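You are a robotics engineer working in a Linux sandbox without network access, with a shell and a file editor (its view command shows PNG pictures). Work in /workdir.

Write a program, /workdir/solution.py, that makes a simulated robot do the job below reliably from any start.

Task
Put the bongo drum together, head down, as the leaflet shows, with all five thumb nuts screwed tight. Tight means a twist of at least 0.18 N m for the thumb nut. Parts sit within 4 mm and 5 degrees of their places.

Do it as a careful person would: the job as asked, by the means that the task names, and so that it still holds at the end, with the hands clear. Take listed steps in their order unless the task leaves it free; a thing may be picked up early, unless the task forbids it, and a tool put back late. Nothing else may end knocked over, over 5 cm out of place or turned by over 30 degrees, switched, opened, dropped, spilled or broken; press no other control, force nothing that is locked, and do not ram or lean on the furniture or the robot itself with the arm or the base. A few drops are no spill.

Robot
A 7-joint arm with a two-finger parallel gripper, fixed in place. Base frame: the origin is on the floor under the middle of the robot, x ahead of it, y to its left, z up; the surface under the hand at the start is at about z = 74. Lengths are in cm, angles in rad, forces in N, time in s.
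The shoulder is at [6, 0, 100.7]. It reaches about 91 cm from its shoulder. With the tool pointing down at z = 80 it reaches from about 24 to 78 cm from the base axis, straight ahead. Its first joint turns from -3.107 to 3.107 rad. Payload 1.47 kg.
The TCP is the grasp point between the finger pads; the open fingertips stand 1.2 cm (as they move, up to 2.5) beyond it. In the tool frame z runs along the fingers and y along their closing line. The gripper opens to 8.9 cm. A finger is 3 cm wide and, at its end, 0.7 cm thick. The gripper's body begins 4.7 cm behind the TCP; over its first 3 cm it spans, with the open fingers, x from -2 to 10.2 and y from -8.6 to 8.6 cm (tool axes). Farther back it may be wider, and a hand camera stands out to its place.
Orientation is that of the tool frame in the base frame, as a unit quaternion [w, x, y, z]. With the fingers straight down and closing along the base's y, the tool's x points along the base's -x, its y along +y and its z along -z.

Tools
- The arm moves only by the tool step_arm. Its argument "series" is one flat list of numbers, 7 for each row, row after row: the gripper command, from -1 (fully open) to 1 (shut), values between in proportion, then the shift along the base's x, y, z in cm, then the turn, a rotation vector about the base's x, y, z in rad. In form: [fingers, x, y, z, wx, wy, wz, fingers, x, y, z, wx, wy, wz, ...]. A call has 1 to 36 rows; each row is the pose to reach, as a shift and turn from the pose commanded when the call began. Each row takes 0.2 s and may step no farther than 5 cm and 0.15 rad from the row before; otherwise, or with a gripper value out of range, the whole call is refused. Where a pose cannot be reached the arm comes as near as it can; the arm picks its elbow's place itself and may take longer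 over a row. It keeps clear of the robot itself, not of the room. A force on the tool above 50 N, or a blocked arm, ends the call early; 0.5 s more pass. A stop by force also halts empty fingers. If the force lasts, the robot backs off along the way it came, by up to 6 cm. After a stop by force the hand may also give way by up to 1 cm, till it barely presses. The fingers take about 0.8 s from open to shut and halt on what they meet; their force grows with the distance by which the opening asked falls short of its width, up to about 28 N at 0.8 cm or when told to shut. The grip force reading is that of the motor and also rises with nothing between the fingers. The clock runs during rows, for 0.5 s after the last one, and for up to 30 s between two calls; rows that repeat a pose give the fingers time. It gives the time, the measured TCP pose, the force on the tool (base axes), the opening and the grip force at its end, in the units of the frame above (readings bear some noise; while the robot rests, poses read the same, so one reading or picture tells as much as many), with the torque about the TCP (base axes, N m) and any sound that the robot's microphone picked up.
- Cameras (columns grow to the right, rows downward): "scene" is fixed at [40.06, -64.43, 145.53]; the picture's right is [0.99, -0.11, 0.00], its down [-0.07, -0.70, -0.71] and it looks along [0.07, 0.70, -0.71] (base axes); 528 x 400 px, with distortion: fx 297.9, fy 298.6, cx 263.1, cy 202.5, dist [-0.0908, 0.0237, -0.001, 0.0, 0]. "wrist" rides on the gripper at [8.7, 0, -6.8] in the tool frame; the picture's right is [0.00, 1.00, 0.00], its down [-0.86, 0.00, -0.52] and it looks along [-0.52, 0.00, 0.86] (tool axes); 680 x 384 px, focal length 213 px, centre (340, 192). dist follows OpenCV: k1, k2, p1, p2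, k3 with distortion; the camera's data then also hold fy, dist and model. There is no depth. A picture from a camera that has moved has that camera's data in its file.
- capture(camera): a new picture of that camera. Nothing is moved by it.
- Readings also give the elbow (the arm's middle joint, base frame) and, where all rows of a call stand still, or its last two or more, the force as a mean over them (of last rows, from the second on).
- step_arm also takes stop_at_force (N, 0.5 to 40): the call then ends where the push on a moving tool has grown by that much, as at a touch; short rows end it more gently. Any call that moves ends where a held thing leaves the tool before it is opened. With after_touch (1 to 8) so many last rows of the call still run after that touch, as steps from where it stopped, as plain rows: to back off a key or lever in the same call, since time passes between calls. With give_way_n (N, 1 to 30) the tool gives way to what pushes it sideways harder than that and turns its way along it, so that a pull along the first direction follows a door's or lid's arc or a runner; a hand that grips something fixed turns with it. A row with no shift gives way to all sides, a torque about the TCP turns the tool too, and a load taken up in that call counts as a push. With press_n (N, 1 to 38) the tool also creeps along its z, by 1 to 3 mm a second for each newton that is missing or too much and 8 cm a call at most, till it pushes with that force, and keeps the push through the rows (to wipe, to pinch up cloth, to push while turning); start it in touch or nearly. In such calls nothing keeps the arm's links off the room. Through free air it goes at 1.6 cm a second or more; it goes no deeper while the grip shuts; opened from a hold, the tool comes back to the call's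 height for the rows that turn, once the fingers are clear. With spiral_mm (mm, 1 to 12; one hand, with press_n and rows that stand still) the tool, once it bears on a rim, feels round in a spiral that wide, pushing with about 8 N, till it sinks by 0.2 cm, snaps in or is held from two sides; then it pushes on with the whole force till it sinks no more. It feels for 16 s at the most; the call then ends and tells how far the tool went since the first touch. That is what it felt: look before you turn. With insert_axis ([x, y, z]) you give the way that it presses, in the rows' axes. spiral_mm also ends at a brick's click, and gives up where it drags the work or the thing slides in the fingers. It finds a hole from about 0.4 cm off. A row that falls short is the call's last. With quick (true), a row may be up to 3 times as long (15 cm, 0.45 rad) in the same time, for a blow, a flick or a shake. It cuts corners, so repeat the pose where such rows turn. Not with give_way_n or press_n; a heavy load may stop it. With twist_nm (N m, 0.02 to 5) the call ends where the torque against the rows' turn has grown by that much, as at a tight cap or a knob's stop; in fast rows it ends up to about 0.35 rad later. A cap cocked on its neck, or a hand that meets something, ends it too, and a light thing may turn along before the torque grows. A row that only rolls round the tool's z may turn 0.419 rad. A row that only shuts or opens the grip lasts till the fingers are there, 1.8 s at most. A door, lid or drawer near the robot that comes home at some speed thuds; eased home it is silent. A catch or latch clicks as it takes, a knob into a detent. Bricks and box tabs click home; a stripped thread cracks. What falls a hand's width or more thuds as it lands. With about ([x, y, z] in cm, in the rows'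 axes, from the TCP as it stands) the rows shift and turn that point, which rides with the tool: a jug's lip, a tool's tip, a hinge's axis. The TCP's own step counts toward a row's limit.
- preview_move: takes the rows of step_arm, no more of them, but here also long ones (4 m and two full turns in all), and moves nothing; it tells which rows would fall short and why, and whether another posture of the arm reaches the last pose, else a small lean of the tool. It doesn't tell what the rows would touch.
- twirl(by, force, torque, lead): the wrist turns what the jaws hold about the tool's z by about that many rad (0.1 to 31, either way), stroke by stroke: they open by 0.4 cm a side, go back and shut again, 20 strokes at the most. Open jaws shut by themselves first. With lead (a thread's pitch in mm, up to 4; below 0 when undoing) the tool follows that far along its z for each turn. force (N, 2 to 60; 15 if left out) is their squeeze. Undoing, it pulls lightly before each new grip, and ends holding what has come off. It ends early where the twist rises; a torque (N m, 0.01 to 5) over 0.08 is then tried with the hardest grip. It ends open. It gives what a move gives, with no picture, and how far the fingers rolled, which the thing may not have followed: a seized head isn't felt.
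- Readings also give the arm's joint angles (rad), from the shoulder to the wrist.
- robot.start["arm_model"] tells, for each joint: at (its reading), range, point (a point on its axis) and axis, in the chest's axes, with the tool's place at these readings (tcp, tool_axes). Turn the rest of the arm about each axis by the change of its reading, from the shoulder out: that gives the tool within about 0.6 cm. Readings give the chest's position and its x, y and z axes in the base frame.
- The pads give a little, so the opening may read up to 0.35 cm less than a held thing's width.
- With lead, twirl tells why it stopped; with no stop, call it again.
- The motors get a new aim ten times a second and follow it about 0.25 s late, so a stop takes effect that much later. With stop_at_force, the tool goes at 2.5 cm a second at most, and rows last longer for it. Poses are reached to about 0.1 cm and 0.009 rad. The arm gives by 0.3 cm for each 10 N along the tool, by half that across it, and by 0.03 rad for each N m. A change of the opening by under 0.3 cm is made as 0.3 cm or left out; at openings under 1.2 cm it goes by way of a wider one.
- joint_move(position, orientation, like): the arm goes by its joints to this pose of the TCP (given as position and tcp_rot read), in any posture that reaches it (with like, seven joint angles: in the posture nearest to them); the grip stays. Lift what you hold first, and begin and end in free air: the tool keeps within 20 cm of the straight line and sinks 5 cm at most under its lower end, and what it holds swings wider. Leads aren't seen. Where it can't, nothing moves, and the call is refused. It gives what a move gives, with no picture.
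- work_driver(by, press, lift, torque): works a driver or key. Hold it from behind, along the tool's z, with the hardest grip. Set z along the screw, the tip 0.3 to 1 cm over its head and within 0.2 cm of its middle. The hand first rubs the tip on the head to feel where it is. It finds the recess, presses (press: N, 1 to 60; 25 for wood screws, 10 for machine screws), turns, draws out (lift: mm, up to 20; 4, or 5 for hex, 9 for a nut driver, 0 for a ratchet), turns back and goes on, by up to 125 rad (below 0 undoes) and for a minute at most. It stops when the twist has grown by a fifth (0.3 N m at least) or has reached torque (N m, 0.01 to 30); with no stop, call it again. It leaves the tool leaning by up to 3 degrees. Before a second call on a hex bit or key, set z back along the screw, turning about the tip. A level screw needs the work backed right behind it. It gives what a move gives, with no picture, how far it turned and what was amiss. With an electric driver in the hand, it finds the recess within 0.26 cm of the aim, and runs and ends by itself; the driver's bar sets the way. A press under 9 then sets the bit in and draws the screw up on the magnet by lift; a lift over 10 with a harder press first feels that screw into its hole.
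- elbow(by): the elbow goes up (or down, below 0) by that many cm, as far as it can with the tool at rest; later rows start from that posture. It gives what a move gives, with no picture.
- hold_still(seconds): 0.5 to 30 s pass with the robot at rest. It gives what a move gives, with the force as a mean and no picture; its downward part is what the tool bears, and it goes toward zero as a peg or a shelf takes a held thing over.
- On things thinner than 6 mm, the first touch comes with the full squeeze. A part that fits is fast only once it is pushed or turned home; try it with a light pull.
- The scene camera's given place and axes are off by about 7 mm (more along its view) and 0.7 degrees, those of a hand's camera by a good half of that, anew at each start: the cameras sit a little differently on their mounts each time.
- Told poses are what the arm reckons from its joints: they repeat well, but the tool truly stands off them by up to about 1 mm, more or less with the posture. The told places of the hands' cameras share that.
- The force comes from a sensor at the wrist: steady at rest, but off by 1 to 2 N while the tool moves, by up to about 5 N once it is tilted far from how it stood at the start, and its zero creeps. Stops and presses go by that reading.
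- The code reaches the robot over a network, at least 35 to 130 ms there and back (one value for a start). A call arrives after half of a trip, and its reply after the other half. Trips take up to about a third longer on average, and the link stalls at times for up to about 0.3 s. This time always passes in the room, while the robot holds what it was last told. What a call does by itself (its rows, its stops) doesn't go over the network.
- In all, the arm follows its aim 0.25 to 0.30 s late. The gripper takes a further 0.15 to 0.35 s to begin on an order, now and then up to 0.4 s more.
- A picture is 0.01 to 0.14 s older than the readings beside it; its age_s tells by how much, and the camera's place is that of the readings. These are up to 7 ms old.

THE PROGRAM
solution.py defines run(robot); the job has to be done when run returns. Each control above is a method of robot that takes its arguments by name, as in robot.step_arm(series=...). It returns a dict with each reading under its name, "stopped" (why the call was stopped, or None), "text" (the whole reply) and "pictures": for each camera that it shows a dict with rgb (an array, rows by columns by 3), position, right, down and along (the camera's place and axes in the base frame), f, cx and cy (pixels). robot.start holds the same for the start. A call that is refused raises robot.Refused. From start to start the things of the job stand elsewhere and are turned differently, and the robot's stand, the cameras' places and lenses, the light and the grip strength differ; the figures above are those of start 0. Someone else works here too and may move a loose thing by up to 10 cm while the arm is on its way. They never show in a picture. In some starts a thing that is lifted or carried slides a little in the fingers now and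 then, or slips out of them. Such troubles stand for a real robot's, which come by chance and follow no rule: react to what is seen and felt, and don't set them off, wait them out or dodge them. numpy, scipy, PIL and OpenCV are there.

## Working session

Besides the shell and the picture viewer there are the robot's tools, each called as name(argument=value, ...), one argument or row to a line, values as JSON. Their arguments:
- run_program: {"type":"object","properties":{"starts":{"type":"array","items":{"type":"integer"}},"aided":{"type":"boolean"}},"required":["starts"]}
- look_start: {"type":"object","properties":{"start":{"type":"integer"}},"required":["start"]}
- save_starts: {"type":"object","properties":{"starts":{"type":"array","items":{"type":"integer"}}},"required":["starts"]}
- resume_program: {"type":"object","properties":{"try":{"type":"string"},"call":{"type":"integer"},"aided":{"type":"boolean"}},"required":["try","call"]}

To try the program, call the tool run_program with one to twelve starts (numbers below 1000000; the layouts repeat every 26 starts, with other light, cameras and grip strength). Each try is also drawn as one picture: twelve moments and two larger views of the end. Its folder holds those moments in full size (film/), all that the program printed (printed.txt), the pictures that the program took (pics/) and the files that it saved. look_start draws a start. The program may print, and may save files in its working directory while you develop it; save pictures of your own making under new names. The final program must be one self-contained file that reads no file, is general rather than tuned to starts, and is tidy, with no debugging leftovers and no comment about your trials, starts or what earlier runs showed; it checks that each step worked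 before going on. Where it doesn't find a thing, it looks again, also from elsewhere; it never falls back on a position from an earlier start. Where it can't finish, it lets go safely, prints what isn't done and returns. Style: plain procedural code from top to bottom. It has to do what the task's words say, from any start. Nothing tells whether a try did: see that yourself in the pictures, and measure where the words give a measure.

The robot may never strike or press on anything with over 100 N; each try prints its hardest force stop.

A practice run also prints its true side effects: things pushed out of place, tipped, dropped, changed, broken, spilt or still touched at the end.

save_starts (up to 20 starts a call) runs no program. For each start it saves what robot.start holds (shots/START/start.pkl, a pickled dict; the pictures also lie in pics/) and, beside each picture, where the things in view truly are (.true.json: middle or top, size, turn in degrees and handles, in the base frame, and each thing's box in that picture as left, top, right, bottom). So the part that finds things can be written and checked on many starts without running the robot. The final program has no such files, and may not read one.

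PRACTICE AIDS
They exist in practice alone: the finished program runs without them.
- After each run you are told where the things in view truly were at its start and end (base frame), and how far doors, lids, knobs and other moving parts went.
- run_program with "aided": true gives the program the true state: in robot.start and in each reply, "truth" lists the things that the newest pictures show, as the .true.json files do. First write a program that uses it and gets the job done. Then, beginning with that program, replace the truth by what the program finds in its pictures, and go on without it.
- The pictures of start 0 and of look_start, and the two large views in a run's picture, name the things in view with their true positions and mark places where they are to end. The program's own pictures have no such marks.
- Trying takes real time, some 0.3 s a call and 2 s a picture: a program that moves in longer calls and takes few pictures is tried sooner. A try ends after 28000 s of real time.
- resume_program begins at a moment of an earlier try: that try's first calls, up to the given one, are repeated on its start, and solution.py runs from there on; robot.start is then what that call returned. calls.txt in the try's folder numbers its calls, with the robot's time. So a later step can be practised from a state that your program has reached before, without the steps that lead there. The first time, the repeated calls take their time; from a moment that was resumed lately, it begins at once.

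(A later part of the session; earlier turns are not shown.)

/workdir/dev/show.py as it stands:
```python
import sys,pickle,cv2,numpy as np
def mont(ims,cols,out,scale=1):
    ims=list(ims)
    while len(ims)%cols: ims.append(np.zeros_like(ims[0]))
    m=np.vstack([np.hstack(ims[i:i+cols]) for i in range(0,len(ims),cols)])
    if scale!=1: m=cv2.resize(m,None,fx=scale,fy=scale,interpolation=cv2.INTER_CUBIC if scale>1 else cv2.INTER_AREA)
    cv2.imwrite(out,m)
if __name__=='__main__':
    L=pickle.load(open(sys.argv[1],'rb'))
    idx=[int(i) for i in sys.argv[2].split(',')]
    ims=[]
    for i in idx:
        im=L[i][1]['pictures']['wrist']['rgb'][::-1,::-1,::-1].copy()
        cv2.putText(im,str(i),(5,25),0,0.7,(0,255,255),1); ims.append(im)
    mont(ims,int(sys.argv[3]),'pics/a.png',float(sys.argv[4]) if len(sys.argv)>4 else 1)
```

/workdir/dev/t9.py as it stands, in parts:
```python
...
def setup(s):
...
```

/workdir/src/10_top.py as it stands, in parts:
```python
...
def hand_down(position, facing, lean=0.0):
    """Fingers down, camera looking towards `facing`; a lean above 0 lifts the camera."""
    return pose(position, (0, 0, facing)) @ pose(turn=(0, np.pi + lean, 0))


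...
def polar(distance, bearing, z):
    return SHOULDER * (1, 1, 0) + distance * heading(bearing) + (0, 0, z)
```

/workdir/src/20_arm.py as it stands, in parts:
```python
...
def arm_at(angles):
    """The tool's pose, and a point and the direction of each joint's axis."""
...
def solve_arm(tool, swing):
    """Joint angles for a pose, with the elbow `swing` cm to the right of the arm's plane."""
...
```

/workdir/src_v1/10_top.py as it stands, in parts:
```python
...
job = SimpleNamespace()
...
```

```bash
cd /workdir && cat src/50_plan.py src/60_find.py
```

```text
# ---------------------------------------------------------------- planning

def everything(but=None):
    return [part for part in [job.hoop] + job.fitted + job.loose if part is not but]


def on_stud(lug):
    """The small parts on a stud, from the bottom up."""
    return [part for part in job.fitted if part.lug == lug]


def footprint(kind, where):
    """Points round a part's underside."""
    return placed(where, np.vstack([rim(outer, 0, at=(x, y))[:, :3] for x, y, _, outer, _ in SOLIDS[kind]]))


def clearance(points, parts):
    """The least distance from the points to the parts, which count as reaching down to the bench."""
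    least = 10.0
    for part in parts:
        x, y, inner, outer, top = np.transpose(SOLIDS[part.kind])
        local = placed(np.linalg.inv(part.pose), points)
        local = local[(local[:, 2] < top.max() + 4) & (np.hypot(*local.T[:2]) < RADIUS[part.kind] + 4)]
        radius = np.hypot(local[:, :1] - x, local[:, 1:2] - y)
        aside = np.maximum(np.maximum(inner - radius, radius - outer), 0)
        least = np.min(np.hypot(aside, np.maximum(local[:, 2:] - top, 0)), initial=least)
    return least


def beyond_job(points):
    """How far each point lies outside the area that the job's parts take up."""
    return np.max(points[:, :2] @ job.area[:, :2].T + job.area[:, 2], axis=1)


def choose(tools, opening, obstacles, straight, lift, load=np.zeros((0, 3))):
    """The best of some poses, with the hand well clear of everything; or None.

    Also gives the pose, `lift` cm higher, from which to come down to it, upright for the last
    `straight` cm. `load` holds the points of a part that goes that way with the hand.
    """
    hand = np.vstack([block_points(block, 0.7) for block in hand_blocks(opening) + list(CAMERA_BODY)]
                     + [block_points(block, 1.5) for block in WRIST_BODY])
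    costs = {}
    for index, tool in enumerate(tools):
        points = placed(tool, hand)
        gap = clearance(points, obstacles) if abs(roll_of(tool)) < 2.65 else 0
        if gap > 0.2:
            straying = np.max(beyond_job(points) - 0.45 * (points[:, 2] - BENCH))
            costs[index] = (1 / min(gap, 3) + 0.2 * max(straying, 0) + 0.03 * roll_of(tool) ** 2
                            + 0.004 * abs(range_of(tool[:3, 3]) - 45) + 2 * max(bearing_of(tool[:3, 3]) - 1.75, 0))
    for tool in (tools[index] for index in sorted(costs, key=costs.get)):
        near = shifted(tool, z=straight)
        above = None if posture(near, tool) is None else within_reach(shifted(tool, z=lift))
        if above is None or posture(above, near, tool) is None:
            continue
        points = np.vstack([placed(near, hand), load + (0, 0, straight)])
        if all(clearance(points + share * (above - near)[:3, 3], obstacles) > 0.15
               for share in (0.2, 0.4, 0.6, 0.8)):
            return tool, above
    return None


def grip_on(kind, azimuth, side, lean):
    """A tool pose in the part's frame, with the fingers closing along a radius."""
    radius, height, thickness, slope, _ = GRIPS[kind]
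    corner = np.clip(lean / 0.4, -1.5, 1.5) if kind in SMALL else 0.0
    spot = pose((radius, 0, height + (1.5 - abs(corner)) * abs(np.sin(lean))), (0, -slope, 0))
    return (spun(azimuth) @ spot @ hand_down((0, 0, 0), side * np.pi / 2, lean)
            @ pose((corner, 0, -fingertip(thickness))))


def plan_grip(part):
    """A grip on a part, as upright as its place allows, and the pose from which to come down."""
    lift, load = CARRY - part.pose[2, 3], footprint(part.kind, part.pose)
    if part.kind in SMALL:
        ways = [(azimuth, 1) for azimuth in np.arange(0, 2 * np.pi, 0.13)]
    elif part.kind == "hoop":
        nearest = min(range(5), key=lambda k: range_of(placed(part.pose, (*LUGS[k], 0))))
        ways, lift, load = [(nearest * PITCH_ANGLE, side) for side in np.arange(0, 4, 0.25)], 9.0, load[:0]
    else:
        step = PITCH_ANGLE if part.kind == "ring" else PITCH_ANGLE / 8
        ways = [(azimuth, side) for azimuth in np.arange(step / 2, 2 * np.pi, step) for side in (-1, 1)]
    for lean in LEANS.get(part.kind, LEANS["any"]):
        grips = [part.pose @ grip_on(part.kind, azimuth, side, lean) for azimuth, side in ways]
        plan = choose(grips, GRIPS[part.kind][4], everything(but=part), 4.0, lift, load)
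        if plan:
            return plan
    raise Trouble(f"there's no way to take the {part.kind}")


def seat_of(kind, lug=None):
    """Where a part belongs, in the hoop's frame."""
    return pose((*(LUGS[lug] if kind in SMALL else (0, 0)), SEAT[kind]))


def tool_for(where):
    """The tool pose that brings the held part to a pose."""
    return where @ np.linalg.inv(job.hold)


def plan_putting(where, obstacles, straight, load=np.zeros((0, 3))):
    """As choose(), for bringing the held part to a pose, in any turn that comes to the same."""
    kind = job.held.kind
    step = {"head": 0.025, "ring": PITCH_ANGLE}.get(kind, 0.13)
    tools = [tool_for(where @ spun(angle)) for angle in np.arange(0, 2 * np.pi - 0.01, step)]
    return choose(tools, GRIPS[kind][2] + 1.2, obstacles, straight, CARRY - where[2, 3], load)


# ---------------------------------------------------------------- finding things

def sweep(distance, bearings, side):
    """Views from an arc round the robot, looking along it to the left (side 1) or right (-1)."""
    rise(CRUISE - 2)
    views = []
    for bearing in np.radians(bearings):
        tool = hand_down(polar(distance, bearing, CRUISE), bearing + side * np.pi / 2)
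        if posture(tool) is not None:
            cross(tool)
            views.append(look())
    return views


def bench_views(distance):
    return sweep(distance, range(-80, 121, 20), 1) + sweep(distance + 6, range(110, -71, -20), -1)


def views_round(spot, count):
    """Views from over a spot, with the camera on different sides of it."""
    rise()
    rolls = np.linspace(-np.pi, np.pi, 2 * count + 1)[1::2] * (1 if roll_of(job.tool) < 0 else -1)
    views = []
    for roll in np.clip(rolls, -2.4, 2.4):
        tool = within_reach(hand_down((*spot[:2], OVER), bearing_of(spot) - roll - np.pi))
        if tool is not None:
            cross(tool)
            views.append(look())
    return views


def near_views(part, views):
    return [view for view in views if np.linalg.norm(view.told[:3, 3] - part.pose[:3, 3]) < 50]


def survey():
    """Finds the parts, and with them the camera's true place on the hand."""
    job.mount = np.eye(4)
    views = sweep(46, range(-100, 101, 25), 1) + sweep(54, range(115, -61, -25), -1)
    hoops = spot_parts("hoop", views)
    if not hoops:
        views += bench_views(36) + bench_views(56)
        hoops = spot_parts("hoop", views)
    if not hoops:
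        raise Trouble("the hoop isn't to be seen")
    views += views_round(hoops[0].pose[:3, 3], 4)
    parts = [part for kind, count in COUNT.items() for part in spot_parts(kind, views)[:count]]
    calibrate_roughly(parts)
    for _ in range(2):
        for part in parts:
            if part.kind in ("hoop", "ring"):
                turn_to_lugs(part, near_views(part, views))
            if part.kind not in SMALL:
                fit_widely(part, near_views(part, views), NEARBY, tries=30)
        fit(parts, views, LYING, calibrate=True, reaches=(2, 1.5, 1.5, 1.5))
    if parts[0].kind != "hoop" or fit_widely(parts[0], views[-4:], NEARBY) < SURE["hoop"]:
        raise Trouble("the hoop can't be made out")
    job.hoop, *job.loose = parts
    job.area = ConvexHull(np.vstack([footprint(part.kind, part.pose) for part in parts]
                                    + [SHOULDER])[:, :2]).equations
    job.places = [(part.kind, part.pose) for part in job.loose]
    job.doubtful = job.hoop.pose[:3, 3]


def still_wanted(kind):
    return COUNT[kind] - sum(part.kind == kind for part in job.fitted)


def renew_loose(views):
    """Brings the list of loose parts up to date from fresh views."""
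    renewed = []
    for kind in filter(still_wanted, SEAT):
        known = [part for part in job.loose if part.kind == kind]
        found = spot_parts(kind, views)[:2 * still_wanted(kind)]
        for part in found:
            if kind == "ring":
                turn_to_lugs(part, near_views(part, views))
            fit_widely(part, near_views(part, views), NEARBY, tries=20)
        for part in known + found:
            part.score, count = agreement(part.edges, part.pose, near_views(part, views))
            if any(part is other for other in known) and (count < 2 * len(part.edges) or part.score > SURE[kind] / 2):
                part.score = max(part.score, SURE[kind])
        kept = []
        for part in sorted(known + found, key=lambda part: -part.score):
            if part.score >= SURE[kind] and all(np.linalg.norm((part.pose - other.pose)[:2, 3]) > 1.8 for other in kept):
                kept.append(part)
        renewed += kept[:still_wanted(kind)]
    job.loose = renewed


def next_loose(kind):
    """The loose part of a kind that has most room round it; looked for if none is known."""
    for distance in (46, 58, 34, None):
        parts = [part for part in job.loose if part.kind == kind]
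        if parts:
            return max(parts, key=lambda part: clearance(placed(part.pose, [(0, 0, 0.5)]), everything(but=part)))
        if distance:
            renew_loose(bench_views(distance))
    raise Trouble(f"no loose {kind} is to be seen")


def confirm(part):
    """Measures a part in a new picture; it has to be where it was last seen."""
    before = part.pose
    score = fit_widely(part, [look()], (0.3, 0.3, 0, 0, 0, 0.02), tries=40)
    if score < SURE[part.kind] or np.linalg.norm((part.pose - before)[:3, 3]) > 1.0:
        job.loose = [other for other in job.loose if other is not part]
        raise Trouble(f"the {part.kind} isn't where it was")


def move_drum(hoop_pose):
    job.hoop.pose = hoop_pose
    for part in job.fitted:
        part.pose = hoop_pose @ part.seat


def drum_edges():
    """The edges by which the drum, as far as it's built, is measured; in the hoop's frame."""
    if still_wanted("shell"):
        return np.vstack([STUDS, POSTS_OUTLINE, rim(9.41, 1.32)] + [rim(7.2, 0.6)] * still_wanted("head"))
    if still_wanted("ring"):
        return np.vstack([STUDS, STUDS, POSTS_OUTLINE])
    edges = [edges_at(part.seat, RING_BODY) for part in job.fitted if part.kind == "ring"]
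    for lug in range(5):
        parts, turn = on_stud(lug), spun(lug * PITCH_ANGLE)
        if parts:
            edges.append(edges_at(parts[-1].seat, SEATED_EDGES[parts[-1].kind]))
        else:
            edges.append(edges_at(shifted(turn, z=SEAT["ring"]), EYE))
        if len(parts) < 2:
            edges += [edges_at(turn, rod(0.39, 14.4 + 0.9 * len(parts), 16.4))] * 2
    return np.vstack(edges)


def fit_drum(views, play, tries=100):
    """Fits the drum's place to some views. Gives their agreement with it."""
    job.hoop.edges = drum_edges()
    score = fit_widely(job.hoop, views, (play, play, 0, 0, 0, play / 10), tries=tries)
    move_drum(job.hoop.pose)
    return score


def measure_drum():
    """Measures the drum's place from all round, after a search if it has gone. Gives the views."""
    views, before = views_round(job.hoop.pose[:3, 3], 3), job.hoop.pose
    if fit_drum(views, 0.6) > 0.62 or fit_drum(views, 1.5, 300) > SURE["hoop"]:
        return views
    move_drum(before)
    top = max([job.hoop] + [part for part in job.fitted if part.kind not in SMALL], key=lambda part: part.pose[2, 3])
    kind, floor = top.kind, top.pose[2, 3]
    for distance in (46, 58, 34):
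        views += bench_views(distance)
        for found in spot_parts(kind, views, floor)[:2]:
            job.hoop.pose = shifted(before, *(found.pose - before)[:2, 3])
            close = views_round(job.hoop.pose[:3, 3], 3)
            turn_to_lugs(job.hoop, close)
            if fit_drum(close, 0.6) > SURE["hoop"]:
                return close
    move_drum(before)
    raise Trouble("the drum isn't to be seen")


def review(part, views):
    """Looks for a part on its seat, and then counts it as fitted, as loose or as lost."""
    job.fitted = [other for other in job.fitted if other is not part]
    seat = seat_of(part.kind, part.lug)
    part.pose, part.edges = job.hoop.pose @ part.seat, SEATED_EDGES[part.kind]
    if fit_widely(part, views, SEAT_PLAY.get(part.kind, SEAT_PLAY["any"]), tries=40) < 0.4:
        return f"the {part.kind} isn't on the drum"
    found = np.linalg.inv(job.hoop.pose) @ part.pose
    miss = (found - seat)[:3, 3]
    if part.kind not in SMALL and (np.linalg.norm(miss) > 0.35 or found[2, 2] < np.cos(0.06)):
        job.loose.append(part)
        return f"the {part.kind} doesn't sit right"
    job.fitted.append(part)
    part.seat = seat if part.kind in SMALL else found
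    if part.kind == "nut" and miss[2] > 0.3:
        part.seat, part.rounds = shifted(seat, z=miss[2]), 0
    return None


def inspect():
    """Measures the drum, and checks the uppermost parts on it. Gives the views."""
    views = measure_drum()
    job.doubtful = job.hoop.pose[:3, 3]
    uppermost = [on_stud(lug)[-1] for lug in range(5) if on_stud(lug)] or job.fitted[-1:]
    faults = []
    for part in uppermost:
        fault = review(part, views)
        if fault and part.kind in SMALL:
            fault = review(part, views_round(placed(job.hoop.pose, part.seat[:3, 3]), 2))
        faults += [fault] * bool(fault)
    if faults:
        raise Trouble(", and ".join(faults))
    return views
```

```bash
cd /workdir && cat src/70_work.py; cat dev/hook.py
```

```text
# ---------------------------------------------------------------- handling

def feel_down(goal, force=4.0):
    """Goes gently to a pose below, or till something is touched. Gives the height left over."""
    move(goal, pace=0.5, stop_at_force=force)
    return job.tool[2, 3] - goal[2, 3]


def close_on(part):
    """Comes down on a part and shuts the fingers on it."""
    job.doubtful = part.pose[:3, 3]
    grip, above = plan_grip(part)
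    thickness, opening = GRIPS[part.kind][2], GRIPS[part.kind][4]
    rise()
    set_fingers(opening)
    cross(above, grip)
    grip = np.linalg.inv(part.pose) @ grip
    if part.kind not in SMALL:
        confirm(part)
    travel(shifted(part.pose @ grip, z=4.0))
    confirm(part)
    move(shifted(part.pose @ grip, z=3.0))
    if feel_down(part.pose @ grip) > 0.3:
        raise Trouble(f"the fingers met something over the {part.kind}")
    set_fingers(0)
    if not thickness - 0.4 < job.width < thickness + 0.6:
        set_fingers(opening)
        raise Trouble(f"the fingers missed the {part.kind}")
    job.held, job.hold, part.width = part, np.linalg.inv(job.tool) @ part.pose, job.width
    job.loose = [other for other in job.loose if other is not part]
    if part.kind in SMALL:
        job.hold[1, 3] = 0


def check_hold():
    """Measures how the held part sits in the fingers. Gives the view of what lies beyond it."""
    part, view, pivot = job.held, look(), job.tool @ pose((0, 0, 2))
    part.pose, part.edges = job.tool @ job.hold, EDGES[part.kind]
    if part.kind not in SMALL:
        fit_widely(part, [view], (0.3, 0.1, 0.4, 0.05, 0.05, 0.05), pivot)
    elif abs(fit([part], [view], (0.3, 0.01, 0.03, 0.003, 0.03, 0.003), pivot, reaches=(8, 6, 4, 3, 2, 1.5))[0]) > 0.9:
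        # So large a shift in the picture means that it has slid towards the fingertips.
        part.pose = job.tool @ job.hold
        fit_widely(part, [view], (0.03, 0.01, 0.4, 0.003, 0.03, 0.003), pivot, tries=40)
    job.hold = np.linalg.inv(job.tool) @ part.pose
    blank_part(view, part)
    return view


def take(part):
    close_on(part)
    move(shifted(job.tool, z=4.0), pace=1.5)
    check_hold()


def let_go():
    part, job.held = job.held, None
    set_fingers(GRIPS[part.kind][2] + 1.2)


def carry(tool, above):
    """Lifts the held part over the studs, and carries it to the upper of two poses."""
    go_up(CARRY - placed(job.tool, underside())[:, 2].min(), pace=3.0)
    cross(above, tool)


def set_down():
    """Puts the held part on a clear place where a part lay before, in easy reach."""
    part = job.held
    places = [where for kind, where in job.places if part.kind in SMALL or kind == part.kind]
    room = [clearance(footprint(part.kind, where), everything()) for where in places]
    costs = [0.2 * abs(range_of(where[:3, 3]) - 48) + 0.03 * np.linalg.norm((where - job.tool)[:3, 3]) - min(gap, 7)
             for where, gap in zip(places, room)]
    plans = (plan_putting(places[index], everything(), 4.0, footprint(part.kind, places[index]))
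             for index in np.argsort(costs) if room[index] > 0.15)
    plan = next(filter(None, plans), None)
    if plan is None:
        raise Trouble(f"there's no clear place for the {part.kind}")
    where = plan[0] @ job.hold
    carry(*plan)
    check_hold()
    move(tool_for(shifted(where, z=4.0)), stop_at_force=5)
    if feel_down(tool_for(shifted(where, z=-0.6)), 3.0) > (1.3 if part.kind in SMALL else 2.0):
        job.places = [place for place in job.places if np.linalg.norm((place[1] - where)[:3, 3]) > 0.1]
        raise Trouble(f"something lies where the {part.kind} was to be put down")
    part.pose = shifted(where, *(job.tool @ job.hold - where)[:2, 3])
    job.loose.append(part)
    let_go()
    rise()


def fetch(kind):
    """Takes a loose part. A small one that only the leaning hand reaches is first put nearer."""
    part = next_loose(kind)
    for _ in range(3):
        take(part)
        if kind not in SMALL or job.hold[2, 2] < -np.cos(0.07):
            return part
        set_down()
    raise Trouble(f"the {kind} can't be taken upright")


def pull_hoop_near():
    """Slides the hoop by its nearest lug, as far as the upright hand needs to reach every stud."""
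    lugs = placed(job.hoop.pose, [(*lug, 0) for lug in LUGS])
    if max(map(range_of, lugs)) < STUD_REACH:
        return
    inward = bearing_of(job.hoop.pose[:3, 3]) + np.pi
    pulls = [distance * heading(inward + angle)
             for distance in np.arange(0.5, 16, 0.25) for angle in np.arange(-0.6, 0.61, 0.15)]
    pulls = [pull for pull in pulls if max(map(range_of, lugs + pull)) < STUD_REACH - 0.4]
    pull = min(pulls, key=lambda pull: np.linalg.norm(pull)
               + 3 / (clearance(footprint("hoop", shifted(job.hoop.pose, *pull)), job.loose) + 0.3))
    close_on(job.hoop)
    before = job.tool
    move(shifted(before, *pull), pace=0.4, stop_at_force=20)
    move_drum(shifted(job.hoop.pose, *(job.tool - before)[:2, 3]))
    let_go()
    measure_drum()


def height_over(seat):
    """How far the held part is above a seat."""
    return (job.tool @ job.hold - job.hoop.pose @ seat)[2, 3]


def line_up(seat, height, play=0.02):
    """Looks at the held part and the drum, then brings the part to a height straight over its seat."""
    view = check_hold()
    fit_drum([view], play, tries=30 if job.held.kind in SMALL else 1)
    score, count = agreement(job.hoop.edges, job.hoop.pose, [view])
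    if score < 0.3 and count > 30:
        raise Trouble("the drum isn't where it was")
    move(tool_for(shifted(job.hoop.pose @ seat, z=height)))


def lower_onto(seat, leeway):
    """Lowers the held part till it bears on its seat. Where it lands too high, aims anew, then feels round."""
    for miss in range(4):
        feel_down(tool_for(shifted(job.hoop.pose @ seat, z=-leeway)), 3.0 + miss)
        if height_over(seat) > leeway and miss > 0:
            run_rows([np.zeros(6)] * 2, press_n=8, spiral_mm=2 + miss, insert_axis=[0, 0, -1])
            feel_down(shifted(job.tool, z=-height_over(seat) - leeway), 5.0)
        if height_over(seat) < leeway:
            return
        move(shifted(job.tool, z=0.6))
        line_up(seat, height_over(seat), play=0.2)
    raise Trouble(f"the {job.held.kind} doesn't go onto its seat")


def bring(kind, lug=None):
    """Fetches a part and lines it up over its seat, just over the tips of the studs."""
    part = fetch(kind)
    part.lug, part.seat = lug, seat_of(kind, lug)
    plan = plan_putting(job.hoop.pose @ part.seat, [new_part("lugs", job.hoop.pose)], STUD_TIP + 1.0 - SEAT[kind])
    if plan is None:
        raise Trouble(f"there's no way to bring the {kind} to its seat")
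    part.seat = np.linalg.inv(job.hoop.pose) @ plan[0] @ job.hold
    carry(*plan)
    line_up(part.seat, STUD_TIP + 0.9 - SEAT[kind])
    if kind not in ("head", "shell"):
        line_up(part.seat, STUD_TIP + 0.4 - SEAT[kind])
    return part


def add_to_drum(part):
    job.fitted.append(part)
    move_drum(job.hoop.pose)


def screw_tight(nut):
    """Turns the nut between the fingers till the twist has risen to TIGHT; in the second round, till it stays."""
    for _ in range(4):
        reply = note(job.robot.twirl(by=31, force=15, torque=TIGHT, lead=THREAD_LEAD))
        if job.width < GRIPS["nut"][2] + 0.3:
            raise Trouble("the nut isn't between the fingers")
        if "torque" in (reply["stopped"] or "") and (nut.rounds == 0 or reply["fingers rolled"] < 1.2):
            nut.seat, nut.rounds = seat_of("nut", nut.lug), nut.rounds + 1
            set_fingers(GRIPS["nut"][4])
            return
    raise Trouble("the nut doesn't get tight")


# ---------------------------------------------------------------- the steps

def fit_big_part(kind):
    pull_hoop_near()
    part = bring(kind)
    if kind != "ring":
        if feel_down(tool_for(shifted(job.hoop.pose @ part.seat, z=3.0))) > 0.5:
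            raise Trouble(f"the {kind} met something on its way down")
        line_up(part.seat, 2.4)
    lower_onto(part.seat, 0.3)
    let_go()
    add_to_drum(part)
    go_up(max(OVER - job.tool[2, 3], 4.0), pace=2.0)


def fit_spacer(lug):
    part = bring("spacer", lug)
    lower_onto(part.seat, 0.3)
    let_go()
    add_to_drum(part)


def fit_nut(lug):
    part = bring("nut", lug)
    part.seat = shifted(part.seat, z=THREAD_TOP - SEAT["nut"])
    lower_onto(part.seat, 0.4)
    job.held = None
    add_to_drum(part)
    screw_tight(part)


def tighten(lug):
    """Takes hold of a nut that is on its stud, and screws it tight."""
    nut = on_stud(lug)[-1]
    spot = nut.pose[:3, 3] + (0, 0, 0.35 + fingertip(GRIPS["nut"][2]))
    grip = hand_down(spot, bearing_of(spot) - np.pi)
    rise()
    set_fingers(GRIPS["nut"][4])
    cross(shifted(grip, z=3.2), grip)
    if fit_drum([look()], 0.2, tries=30) < SURE["hoop"]:
        raise Trouble("the drum isn't where it was")
    grip[:2, 3] = nut.pose[:2, 3]
    move(shifted(grip, z=2.0))
    if feel_down(grip) > 0.3:
        raise Trouble("the fingers met something over the nut")
    screw_tight(nut)


def steps_left():
    """The leaflet's steps that aren't done yet, in their order: name, function, arguments."""
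    steps = [] if job.hoop else [("finding the parts", survey)]
    steps += [(f"fitting the {kind}", fit_big_part, kind) for kind in ("head", "shell", "ring") if still_wanted(kind)]
    steps += [(f"fitting spacer {lug + 1}", fit_spacer, lug) for lug in range(5) if not on_stud(lug)]
    rounds = {part.lug: part.rounds for part in job.fitted if part.kind == "nut"}
    steps += [(f"fitting nut {lug + 1}", tighten if lug in rounds else fit_nut, lug)
              for lug in CROSSWISE if not rounds.get(lug)]
    return steps + [(f"checking nut {lug + 1}", tighten, lug) for lug in CROSSWISE if rounds.get(lug, 0) < 2]


def recover():
    """After a mishap: frees the hand, and takes stock of the drum and the loose parts anew."""
    if job.held:
        set_down()
    if job.hoop:
        set_fingers(max(job.width, 2.0))
        views, close = views_round(job.doubtful, 4), inspect()
        renew_loose(views + close)
        part, job.dropped = job.dropped, None
        if part and part.seat is not None and sum(
                other.kind == part.kind for other in job.loose) < still_wanted(part.kind):
            review(part, close)


def withdraw():
    """Puts down what is held, if need be right where it is, and takes the hand away."""
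    with suppress(Trouble, job.robot.Refused):
        if job.held:
            set_down()
    with suppress(Trouble, job.robot.Refused):
        if job.held:
            feel_down(shifted(job.tool, z=BENCH - job.tool[2, 3]))
            let_go()
    with suppress(Trouble, job.robot.Refused):
        set_fingers(max(job.width, 2.0))
        rise(CRUISE)


def begin(robot):
    job.robot, job.grip, job.fitted, job.loose = robot, -1.0, [], []
    job.hoop = job.held = job.dropped = None
    note(robot.start)


def run(robot):
    begin(robot)
    mishaps, in_a_row = 0, 0
    while mishaps < 25 and in_a_row < 7:
        try:
            if in_a_row:
                recover()
            if not steps_left():
                break
            _, step, *arguments = steps_left()[0]
            step(*arguments)
            inspect()
            in_a_row = 0
        except (Trouble, robot.Refused) as trouble:
            print("Trouble:", trouble)
            mishaps, in_a_row = mishaps + 1, in_a_row + 1
    withdraw()
    if steps_left():
        print("Not done:", ", ".join(step[0] for step in steps_left()))
    else:
        print("The drum is together, and its nuts are tight.")


# ================= DEV HOOK (not part of the final program)
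import pickle,traceback,time,sys
np.set_printoptions(suppress=True,linewidth=220,precision=2)
_f=open('out.txt','w'); _LOG=[]; _n=[0]; _last=[None]; _depth=[0]; _truth=[]
def _p(*a): print(*a,file=_f,flush=True)
def _v(M): return np.r_[M[:3,3],np.degrees(turn_between(np.eye(4),M))]
def _where():
    return '>'.join(f.name for f in traceback.extract_stack() if f.filename==traceback.extract_stack()[-1].filename and not f.name.startswith('_') and f.name not in('run','<module>','call','run_rows','attempt','<lambda>'))[-30:]
class _R:
    def __init__(s,r): _last[0]=r.start; s.r=r; s.start=r.start; s.Refused=r.Refused
    def __getattr__(s,name):
        def call(**k):
            _n[0]+=1
            try: r=getattr(s.r,name)(**k)
            except s.r.Refused as e: _p(_n[0],name,'REFUSED',e,np.round(k.get('like',[]),2)); raise
            if name=='capture':
                _LOG.append(dict(n=_n[0],where=_where(),pic=dict(r['pictures'][k['camera']],rgb=cv2.imencode('.jpg',r['pictures'][k['camera']]['rgb'],[cv2.IMWRITE_JPEG_QUALITY,98,cv2.IMWRITE_JPEG_SAMPLING_FACTOR,cv2.IMWRITE_JPEG_SAMPLING_FACTOR_444])[1]),state={a:b for a,b in _last[0].items() if a not in('pictures','truth')},truth=r.get('truth'),mount=job.mount,
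                     parts=[(p.kind,p.pose) for p in (everything() if job.hoop else [])],held=(job.held.kind,job.hold) if job.held else None,fits=[],fitted=[(p.kind,p.lug,p.seat) for p in job.fitted]))
                _p(_n[0],'PIC',len(_LOG)-1,_where())
            elif name!='preview_move':
                _last[0]=r
                known={'stopped','t','position','tcp_rot','wrist_force','ft_torque','gripper_width','grip_force','joint angles','elbow','chest position','chest axes','pictures','text','truth','mean force',"joints allow a turn about the tool's z of"}
                _p(_n[0],name[:5],_where()[-26:],{a:b for a,b in k.items() if a not in('series','position','orientation','like')} or '','t',r['t'],r['position'],'F',r['wrist_force'],'T',r['ft_torque'],'w',r['gripper_width'],'q',np.round(r['joint angles'],2).tolist(),*(('like',np.round(k['like'],2).tolist()) if 'like' in k and np.abs(np.subtract(k['like'],r['joint angles'])).max()>0.3 else ()),(r['stopped'] or '').replace("the force on the tool changed by as much as was asked; the commanded pose now lies on the row's line, as far along as the tool got",'TOUCH')[:200 if name=='twirl' else 140],*(('TEXT',r['text'][-400:]) if k.get('spiral_mm') else ()),{a:b for a,b in r.items() if a not in known and not a.startswith('stopped')} or '')
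            return r
        return call
def _logged(f,wide):
    def _g(parts,views,*a,**k):
        P=[parts] if wide else parts; old=[p.pose for p in P]; _depth[0]+=1
        try: out=f(parts,views,*a,**k)
        finally: _depth[0]-=1
        if _depth[0]: return out
        for p,o in list(zip(P,old))[:4 if k.get('calibrate') else 1]:
            _p('      fit'+'W'*wide,p.kind,'' if p.lug is None else f'@{p.lug}',len(views),'at',p.pose[:3,3],'tilt',np.degrees(p.pose[:2,2]).round(1),'d',(p.pose-o)[:3,3],np.degrees(turn_between(o,p.pose)).round(1),'agree',np.round(agreement(p.edges,p.pose,views),2),
               *(('hold',(np.linalg.inv(job.tool)@p.pose)[:3,3]) if p is job.held else ()))
            if _LOG: _LOG[-1]['fits'].append((p.kind,p.pose,p.edges.astype(np.float32)))
        if k.get('calibrate'): _p('      mount',_v(job.mount),[p.kind[0:2] for p in P])
        return out
    return _g
fit=_logged(fit,False); fit_widely=_logged(fit_widely,True)
_tt=time.time()
_Tinit=Trouble.__init__
def _ti(s,*a): _Tinit(s,*a); _p('TROUBLE',*a,_where()); print('at call',_n[0],end=' ')
Trouble.__init__=_ti
def _save(tag):
    S={k:v for k,v in job.__dict__.items() if k not in('robot','reply')}
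    for p in (everything() if job.hoop else [])+[p for p in (job.held,job.dropped) if p]: p.__dict__.pop('seen',None)
    pickle.dump(S,open(f'state{_n[0]}.pkl','wb')); _p('=====',tag,'after call',_n[0],'real',int(time.time()-_tt))
for _name in('fit_big_part','fit_spacer','fit_nut','tighten','recover'):
    def _w(f,name):
        def _g(*a): _save((name,)+a); return f(*a)
        return _g
    globals()[_name]=_w(globals()[_name],_name)
_run=run
def run(robot):
    try: (globals().get('_main') or _run)(_R(robot))
    except Exception: print(traceback.format_exc()[-700:])
    finally:
        pickle.dump(_LOG,open('log.pkl','wb'))
def _resume(robot,path,call):
    begin(robot); S=pickle.loads(path); S.pop('tool'); job.__dict__.update(S); _n[0]=call
```

```bash
cd /workdir && cat dev/t9.py; cat dev/t18.py; cat dev/lib.py; ls runs dev
```

```text
# the whole job on a kinematic mock of the robot, with true places and no vision
from lib import *
from lay import things
import lib
def setup(s):
    job.robot=SimpleNamespace(start=pickle.load(open(f'shots/{s}/start.pkl','rb'))); P=[]
    for kind in NAME:
        for t in things(s):
            if t['name']==NAME[kind]:
                a=np.radians(t['yaw']+90); off={'hoop':.85,'ring':1.03}.get(kind,0)
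                P.append(new_part(kind,pose((*(t['centre'][:2]-off*heading(a)[:2]),BENCH),(0,0,a))))
    job.hoop=P[0]; job.loose=P[1:]; job.fitted=[]
    job.area=ConvexHull(np.vstack([footprint(p.kind,p.pose) for p in P]+[SHOULDER])[:,:2]).equations
    job.places=[(p.kind,p.pose) for p in job.loose]; job.doubtful=job.hoop.pose[:3,3]
class Mock:
    class Refused(Exception): pass
    def __init__(s,start): s.start=start; s.q=np.array(start['joint angles']); s.T=arm_at(s.q)[0]; s.w=8.9; s.n=0; s.nj=0; s.notes=[]; s.target=None
    def reply(s,**k):
        x,y,z,w=Rotation.from_matrix(s.T[:3,:3]).as_quat(); s.n+=1
        return {'position':s.T[:3,3].tolist(),'tcp_rot':[w,x,y,z],'joint angles':s.q,'gripper_width':s.w,'stopped':None,**k}
    def step_arm(s,series,**k):
        r=np.reshape(series,(-1,7)); T=s.T.copy(); T[:3,3]+=r[-1,1:4]; T[:3,:3]=pose(turn=r[-1,4:])[:3,:3]@T[:3,:3]
        w=8.9*(1-r[-1,0])/2; s.w=w if w>0.01 else (job.held.width if job.held else GRIPS[s.target][2])
        if job.held and k.get('stop_at_force') and job.held is not job.hoop:
            f=BENCH+({**SEAT,'nut':THREAD_TOP}[job.held.kind] if np.linalg.norm((T@job.hold-job.hoop.pose)[:2,3])<11 else 0)
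            T[2,3]+=max(f-(T@job.hold)[2,3],0)
        sw=(arm_at(s.q)[1][3]-SHOULDER)@heading(bearing_of(s.T[:3,3])-np.pi/2); q=solve_arm(T,sw)
        if q is None: s.notes.append('unreach r%.0f z%.0f'%(range_of(T[:3,3]),T[2,3]))
        else:
            s.q=q
            if mast_gap(q)<10.5: s.notes.append('mast %.1f'%mast_gap(q))
        s.T=T; return s.reply()
    def joint_move(s,position,orientation,like):
        if not is_direct(s.q,np.array(like)): s.notes.append('indirect r%.0f b%.0f>r%.0f b%.0f'%(range_of(s.T[:3,3]),np.degrees(bearing_of(s.T[:3,3])),range_of(position),np.degrees(bearing_of(position))))
        w,x,y,z=orientation; s.T=pose(position,Rotation.from_quat([x,y,z,w]).as_rotvec()); s.q=np.array(like); s.nj+=1; return s.reply()
    def twirl(s,**k): s.w=3.9; return s.reply(stopped='torque',**{'fingers rolled':0.1})
if __name__=='__main__':
  G=lib.__dict__; pg=plan_grip
  def plan_grip2(p):
      g,a=pg(p); job.robot.target=p.kind; lean=np.arcsin(g[2,0]); hand=np.vstack([block_points(b,.5) for b in hand_blocks(GRIPS[p.kind][4])+list(CAMERA_BODY)])
      gap=clearance(placed(g,hand),everything(but=p))
      if abs(lean)>.15 or gap<1: job.robot.notes.append(f'{p.kind[:2]}:r{range_of(p.pose[:3,3]):.0f},l{lean:.1f},g{gap:.1f}')
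      return g,a
  def md():
      return views_round(job.hoop.pose[:3,3],3)
  G.update(look=lambda:None,confirm=lambda p:None,check_hold=lambda:None,fit_drum=lambda *a,**k:1,agreement=lambda *a:(1,100),review=lambda *a:None,measure_drum=md,renew_loose=lambda v:None,plan_grip=plan_grip2)
  for s in map(int,sys.argv[1:]):
    t0=time.time(); setup(s); R=Mock(job.robot.start); h0=job.hoop.pose
    def sv(): sweep(46, range(-100, 101, 25), 1); sweep(54, range(115, -61, -25), -1); setup(s); job.robot=R; views_round(job.hoop.pose[:3,3],4)
    G['survey']=sv; run(R)
    print(s,'calls',R.n,'joint',R.nj,'pull %.1f'%np.linalg.norm((job.hoop.pose-h0)[:3,3]),' '.join(R.notes),'%.0fs'%(time.time()-t0),flush=True)
from t9 import *
setup(0)
def show(r,b,z,lean=0,roll=0):
    b=np.radians(b); t=hand_down(polar(r,b,z),b-roll-np.pi,lean); out=[]
    for sw in (0,4,-4,8,-8,12,-12,16,-16,20):
        q=solve_arm(t,sw); out.append('%d:%s'%(sw,'-' if q is None else '%.1f'%mast_gap(q)))
    q=posture(t); print(r,round(np.degrees(b)),z,lean,' '.join(out),None if q is None else q.round(2))
for a in [(46,100,106),(47,102,106),(50,105,106),(54,107,106),(54,111,106),(54,115,106),(45,115,96),(45,120,96),(45,120,78),(45,125,78)]: show(*a)
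for r in (17,19,21,24,28,32,36):
    for z in (77,81,96): show(r,-33,z)
for r in (17,19,21):
    for l in (-.1,-.2,-.3,-.5): show(r,-6,81,l)
import glob,pickle,sys,time
sys.path.insert(0,'/workdir/dev')
exec(''.join(open(f).read() for f in sorted(glob.glob('/workdir/src/*.py'))))
from show import mont
job.held=None; job.hoop=True
np.set_printoptions(suppress=True,linewidth=200,precision=3)
RUNS=['runs/009_start%d'%s for s in (24,5,7,8,13,19)]+['runs/007_start0','runs/007_start4']
NAME={'hoop':'drum hoop','head':'drum head','shell':'drum shell','ring':'bottom ring','spacer':'lug spacer','nut':'thumb nut'}
def load(d,mount=None):
    L=pickle.load(open(d+'/log.pkl','rb')); T=L.pop()[1] if L[-1][0]=='truth' else None
    job.mount=np.eye(4) if mount is None else mount; job.hoop=(mount is not None) or None; V=[]
    for n,r in L:
        r['state'].setdefault('joint angles',[0]*7); note(r['state']); v=make_view(r['pictures']['wrist']); v.name=n; v.tool=job.tool; v.raw=r['pictures']['wrist']['rgb']; V.append(v)
    return V,T
def draw(v,parts,scale=3,box=None,mask=False):
    im=cv2.resize(v.raw[:,:,::-1],None,fx=scale,fy=scale,interpolation=cv2.INTER_CUBIC); im=(255*(im/255.)**0.75).astype(np.uint8)
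    allp=[]
    for p in parts:
        px=outline(v,p.edges,p.pose)[1]; allp.append(px)
        for u in px: cv2.circle(im,tuple(((u+0.5)*scale-0.5).round().astype(int)),1 if scale>2 else 0,(0,255,0),-1)
    if mask:
        m=cv2.resize(v.open,None,fx=scale,fy=scale); im[(m>0.2)&(m<0.8)]=(0,0,255)
    if box:
        allp=np.vstack(allp); c=(allp.min(0)+allp.max(0))/2*scale if len(allp) else np.array([340,192])*scale
        im=cv2.getRectSubPix(im,box,(float(round(c[0])),float(round(c[1]))))
    return im[::-1,::-1].copy()
dev:
C.pkl
D.pkl
OUT.pkl
aim.py
base.py
c6.npy
cal.py
cal6.py
close.py
gather.py
geo.py
hand.py
held.py
hook.py
lay.py
lg
lib.py
meas.py
meas2.py
pics.py
q.py
rz.py
show.py
slide.py
t1.py
t10.py
t11.py
t12.py
t13.py
t14.py
t15.py
t16.py
t17.py
t18.py
t2.py
t3.py
t4.py
t5.py
t6.py
t7.py
t8.py
t9.py
tr.py
x1.py
x2.py

runs:
002_start1
004_start21
005_start6
006_start10
007_start0
007_start1
007_start2
007_start3
007_start4
007_start5
008_start24
009_start13
009_start19
009_start24
009_start5
009_start7
009_start8
010_start4
011_start5
012_start5
013_start1
013_start11
013_start13
013_start15
013_start16
013_start19
013_start4
013_start7
013_start8
013_start9
014_start8
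```

```bash
cd /workdir && cat > /tmp/a.py <<'E'
import sys; sys.path.insert(0,'/workdir/dev')
from t9 import *
import lib
setup(0)
m=job.robot.start['arm_model']
for k,v in m.items(): print(k,np.round(v,3) if not isinstance(v,str) else v)
JOINT_RANGE[1,3]=3.3
for z in (77,80,88,96):
  for r in (15,17,19,21,24,28,32,36):
    t=hand_down(polar(r,-0.3,z),-0.3-np.pi,0); q=solve_arm(t,0); print(r,z,None if q is None else (q.round(2), arm_at(q)[1][3].round(1),arm_at(q)[1][5].round(1)))
E
python /tmp/a.py; grep -h "q \[" runs/013*/out.txt | sed 's/.* q \[\([^]]*\)\].*/\1/' | awk -F', ' '{if($4>m)m=$4; if($6<n||n=="")n=$6} END{print m,n}'; cat dev/lay.py
```

```text
at [ 0.874 -0.371  0.013  2.224  0.005  1.289 -2.257]
range [[-3.054  3.054]
 [-2.025  2.059]
 [-3.054  3.054]
 [-0.052  3.159]
 [-3.054  3.054]
 [-1.658  3.107]
 [-3.054  3.054]]
point [[ 6.    0.    0.  ]
 [ 6.    0.    0.  ]
 [-0.82 -8.15 27.31]
 [ 2.27 -4.35 29.21]
 [24.46 22.78 27.13]
 [24.46 22.78 27.13]
 [29.27 28.66 17.42]]
axis [[ 0.     0.     1.   ]
 [-0.767  0.642  0.   ]
 [-0.233 -0.278  0.932]
 [-0.774  0.633 -0.005]
 [ 0.609  0.743 -0.278]
 [-0.774  0.634  0.   ]
 [-0.    -0.    -1.   ]]
 
import json,cv2,numpy as np,sys
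sys.path.insert(0,'dev'); from show import mont
def things(s):
    T=json.load(open(f'shots/{s}/pics/000_scene.true.json'))['things']
    return T+[t for t in json.load(open(f'shots/{s}/pics/000_wrist.true.json'))['things'] if not any(t['centre']==u['centre'] for u in T)]
if __name__=='__main__':
  ims=[]; k=2.0
  for s in range(26):
    T=things(s); lf=([t for t in T if 'leaflet' in t['name']]+[{'yaw':0}])[0]
    a=np.radians(lf['yaw']); R=np.array([[np.cos(a),np.sin(a)],[-np.sin(a),np.cos(a)]]); h=[t for t in T if t['name']=='drum hoop'][0]['centre'][:2]
    P=lambda p:tuple(int(v) for v in (np.array([150,75])+k*(R@(np.array(p[:2])-h))*[1,-1]))
    im=np.full((210,310,3),255,np.uint8); cv2.circle(im,P((6,0)),int(71*k),(200,200,200)); cv2.circle(im,P((6,0)),int(19*k),(200,200,200));cv2.circle(im,P((6,0)),4,(0,0,0),-1)
    for t in T:
        r={'drum hoop':11.1,'drum head':8.5,'drum shell':7.8,'bottom ring':11.6,'lug spacer':1,'thumb nut':1.4}.get(t['name'])
        if r: cv2.circle(im,P(t['centre']),int(r*k),{'drum hoop':(255,0,0),'drum head':(0,200,200),'drum shell':(0,0,200),'bottom ring':(0,0,0),'lug spacer':(0,160,0),'thumb nut':(0,128,255)}[t['name']],-1 if r<2 else 2)
        else:
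            b=np.radians(t['yaw']); Q=np.array([[np.cos(b),-np.sin(b)],[np.sin(b),np.cos(b)]])
            cv2.polylines(im,[np.array([P(t['centre'][:2]+Q@(np.array(c)*t['size'][:2]/2)) for c in((1,1),(1,-1),(-1,-1),(-1,1))])],True,(200,0,200))
    cv2.putText(im,str(s),(3,205),0,0.5,(0,0,0)); cv2.rectangle(im,(0,0),(309,209),(0,0,0)); ims.append(im)
  mont(ims,6,'pics/a.png')Traceback (most recent call last):
  File "/tmp/a.py", line 6, in <module>
    for k,v in m.items(): print(k,np.round(v,3) if not isinstance(v,str) else v)
                                  ~~~~~~~~^^^^^
    return _wrapfunc(a, 'round', decimals=decimals, out=out)
    return _wrapit(obj, method, *args, **kwds)
    result = getattr(arr, method)(*args, **kwds)
numpy._core._exceptions._UFuncOutputCastingError: Cannot cast ufunc 'multiply' output from dtype('float64') to dtype('bool') with casting rule 'same_kind'
```

```bash
cd /workdir && sed -i 's/^for k,v in m.items.*$/print({k:v for k,v in m.items() if k not in ("at","range","point","axis")})/' /tmp/a.py && python /tmp/a.py; grep -h "q \[" runs/0*/out.txt | sed 's/.* q \[\([^]]*\)\].*/\1/' | awk -F', ' '{if($4>m)m=$4; if($6<n||n=="")n=$6} END{print m,n}'; grep -h "q \[" runs/0*/out.txt | awk '{s=$0; sub(/.* q \[/,"",s); split(s,a,", "); if(a[4]>2.8) print substr($0,1,220)}' | head -20
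```

```text
{'slides': [False, False, False, False, False, False, False], 'tcp': [29.27, 28.66, 2.44], 'tool_axes': [[-1.0, 0.0, 0.0001], [0.0, 1.0, -0.0002], [-0.0001, -0.0002, -1.0]]}
15 77 None
17 77 (array([-0.3 , -0.76, -0.  ,  3.3 , -0.  ,  0.6 ,  0.  ]), array([ -9.6,   4.8, 125.6]), array([ 15. ,  -2.8, 101.7]))
19 77 (array([-0.3 , -0.59, -0.  ,  3.23, -0.  ,  0.5 ,  0.  ]), array([ -5.3,   3.5, 128. ]), array([ 16.9,  -3.4, 101.7]))
21 77 (array([-0.3 , -0.46, -0.  ,  3.16, -0.  ,  0.44,  0.  ]), array([ -1.9,   2.5, 129.3]), array([ 18.8,  -4. , 101.7]))
24 77 (array([-0.3 , -0.32, -0.  ,  3.06, -0.  ,  0.4 ,  0.  ]), array([  2.1,   1.2, 130.2]), array([ 21.7,  -4.9, 101.7]))
28 77 (array([-0.3 , -0.17, -0.  ,  2.92, -0.  ,  0.39,  0.  ]), array([  6.3,  -0.1, 130.5]), array([ 25.5,  -6. , 101.7]))
32 77 (array([-0.3 , -0.05, -0.  ,  2.79,  0.  ,  0.4 , -0.  ]), array([  9.7,  -1.2, 130.2]), array([ 29.3,  -7.2, 101.7]))
36 77 (array([-0.3 ,  0.06,  0.  ,  2.65, -0.  ,  0.43, -0.  ]), array([ 12.8,  -2.1, 129.6]), array([ 33.1,  -8.4, 101.7]))
15 80 None
17 80 (array([-0.3 , -0.99, -0.  ,  3.27, -0.  ,  0.86,  0.  ]), array([-14.6,   6.4, 121.2]), array([ 15. ,  -2.8, 104.7]))
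19 80 (array([-0.3 , -0.8 , -0.  ,  3.2 , -0.  ,  0.73,  0.  ]), array([-10.5,   5.1, 124.9]), array([ 16.9,  -3.4, 104.7]))
21 80 (array([-0.3 , -0.65, -0.  ,  3.14, -0.  ,  0.65,  0.  ]), array([ -6.9,   4. , 127.2]), array([ 18.8,  -4. , 104.7]))
24 80 (array([-0.3 , -0.48, -0.  ,  3.04, -0.  ,  0.58,  0.  ]), array([ -2.4,   2.6, 129.1]), array([ 21.7,  -4.9, 104.7]))
28 80 (array([-0.3 , -0.3 , -0.  ,  2.91, -0.  ,  0.53,  0.  ]), array([  2.5,   1.1, 130.2]), array([ 25.5,  -6. , 104.7]))
32 80 (array([-0.3 , -0.16, -0.  ,  2.78, -0.  ,  0.52,  0.  ]), array([  6.5,  -0.2, 130.5]), array([ 29.3,  -7.2, 104.7]))
36 80 (array([-0.3 , -0.03, -0.  ,  2.64,  0.  ,  0.54, -0.  ]), array([ 10.1,  -1.3, 130.2]), array([ 33.1,  -8.4, 104.7]))
15 88 (array([-0.3 , -1.37, -0.  ,  3.14, -0.  ,  1.38,  0.  ]), array([-20.5,   8.2, 111.6]), array([ 13.1,  -2.2, 112.7]))
17 88 (array([-0.3 , -1.21, -0.  ,  3.1 , -0.  ,  1.25,  0.  ]), array([-18.4,   7.6, 116. ]), array([ 15. ,  -2.8, 112.7]))
19 88 (array([-0.3 , -1.06, -0.  ,  3.05, -0.  ,  1.15,  0.  ]), array([-16. ,   6.8, 119.6]), array([ 16.9,  -3.4, 112.7]))
21 88 (array([-0.3 , -0.93, -0.  ,  3.  , -0.  ,  1.07,  0.  ]), array([-13.4,   6. , 122.4]), array([ 18.8,  -4. , 112.7]))
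24 88 (array([-0.3 , -0.75, -0.  ,  2.93, -0.  ,  0.97,  0.  ]), array([ -9.5,   4.8, 125.7]), array([ 21.7,  -4.9, 112.7]))
28 88 (array([-0.3 , -0.56, -0.  ,  2.81, -0.  ,  0.89,  0.  ]), array([ -4.5,   3.3, 128.4]), array([ 25.5,  -6. , 112.7]))
32 88 (array([-0.3 , -0.39, -0.  ,  2.69, -0.  ,  0.84,  0.  ]), array([  0. ,   1.8, 129.8]), array([ 29.3,  -7.2, 112.7]))
36 88 (array([-0.3 , -0.24, -0.  ,  2.56, -0.  ,  0.82,  0.  ]), array([  4.2,   0.6, 130.4]), array([ 33.1,  -8.4, 112.7]))
15 96 (array([-0.3 , -1.31, -0.  ,  2.89, -0.  ,  1.56,  0.  ]), array([-19.7,   8. , 113.4]), array([ 13.1,  -2.2, 120.7]))
17 96 (array([-0.3 , -1.2 , -0.  ,  2.87, -0.  ,  1.48,  0.  ]), array([-18.3,   7.5, 116.2]), array([ 15. ,  -2.8, 120.7]))
19 96 (array([-0.3 , -1.1 , -0.  ,  2.83, -0.  ,  1.4 ,  0.  ]), array([-16.6,   7. , 118.8]), array([ 16.9,  -3.4, 120.7]))
21 96 (array([-0.3 , -0.99, -0.  ,  2.8 , -0.  ,  1.34,  0.  ]), array([-14.7,   6.4, 121.1]), array([ 18.8,  -4. , 120.7]))
24 96 (array([-0.3 , -0.85, -0.  ,  2.74, -0.  ,  1.25,  0.  ]), array([-11.7,   5.5, 124. ]), array([ 21.7,  -4.9, 120.7]))
28 96 (array([-0.3 , -0.67, -0.  ,  2.64, -0.  ,  1.17,  0.  ]), array([ -7.5,   4.2, 126.9]), array([ 25.5,  -6. , 120.7]))
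32 96 (array([-0.3 , -0.51, -0.  ,  2.54, -0.  ,  1.11,  0.  ]), array([ -3.3,   2.9, 128.8]), array([ 29.3,  -7.2, 120.7]))
36 96 (array([-0.3 , -0.36, -0.  ,  2.42, -0.  ,  1.08,  0.  ]), array([  0.8,   1.6, 130. ]), array([ 33.1,  -8.4, 120.7]))
2.6 1.19
```

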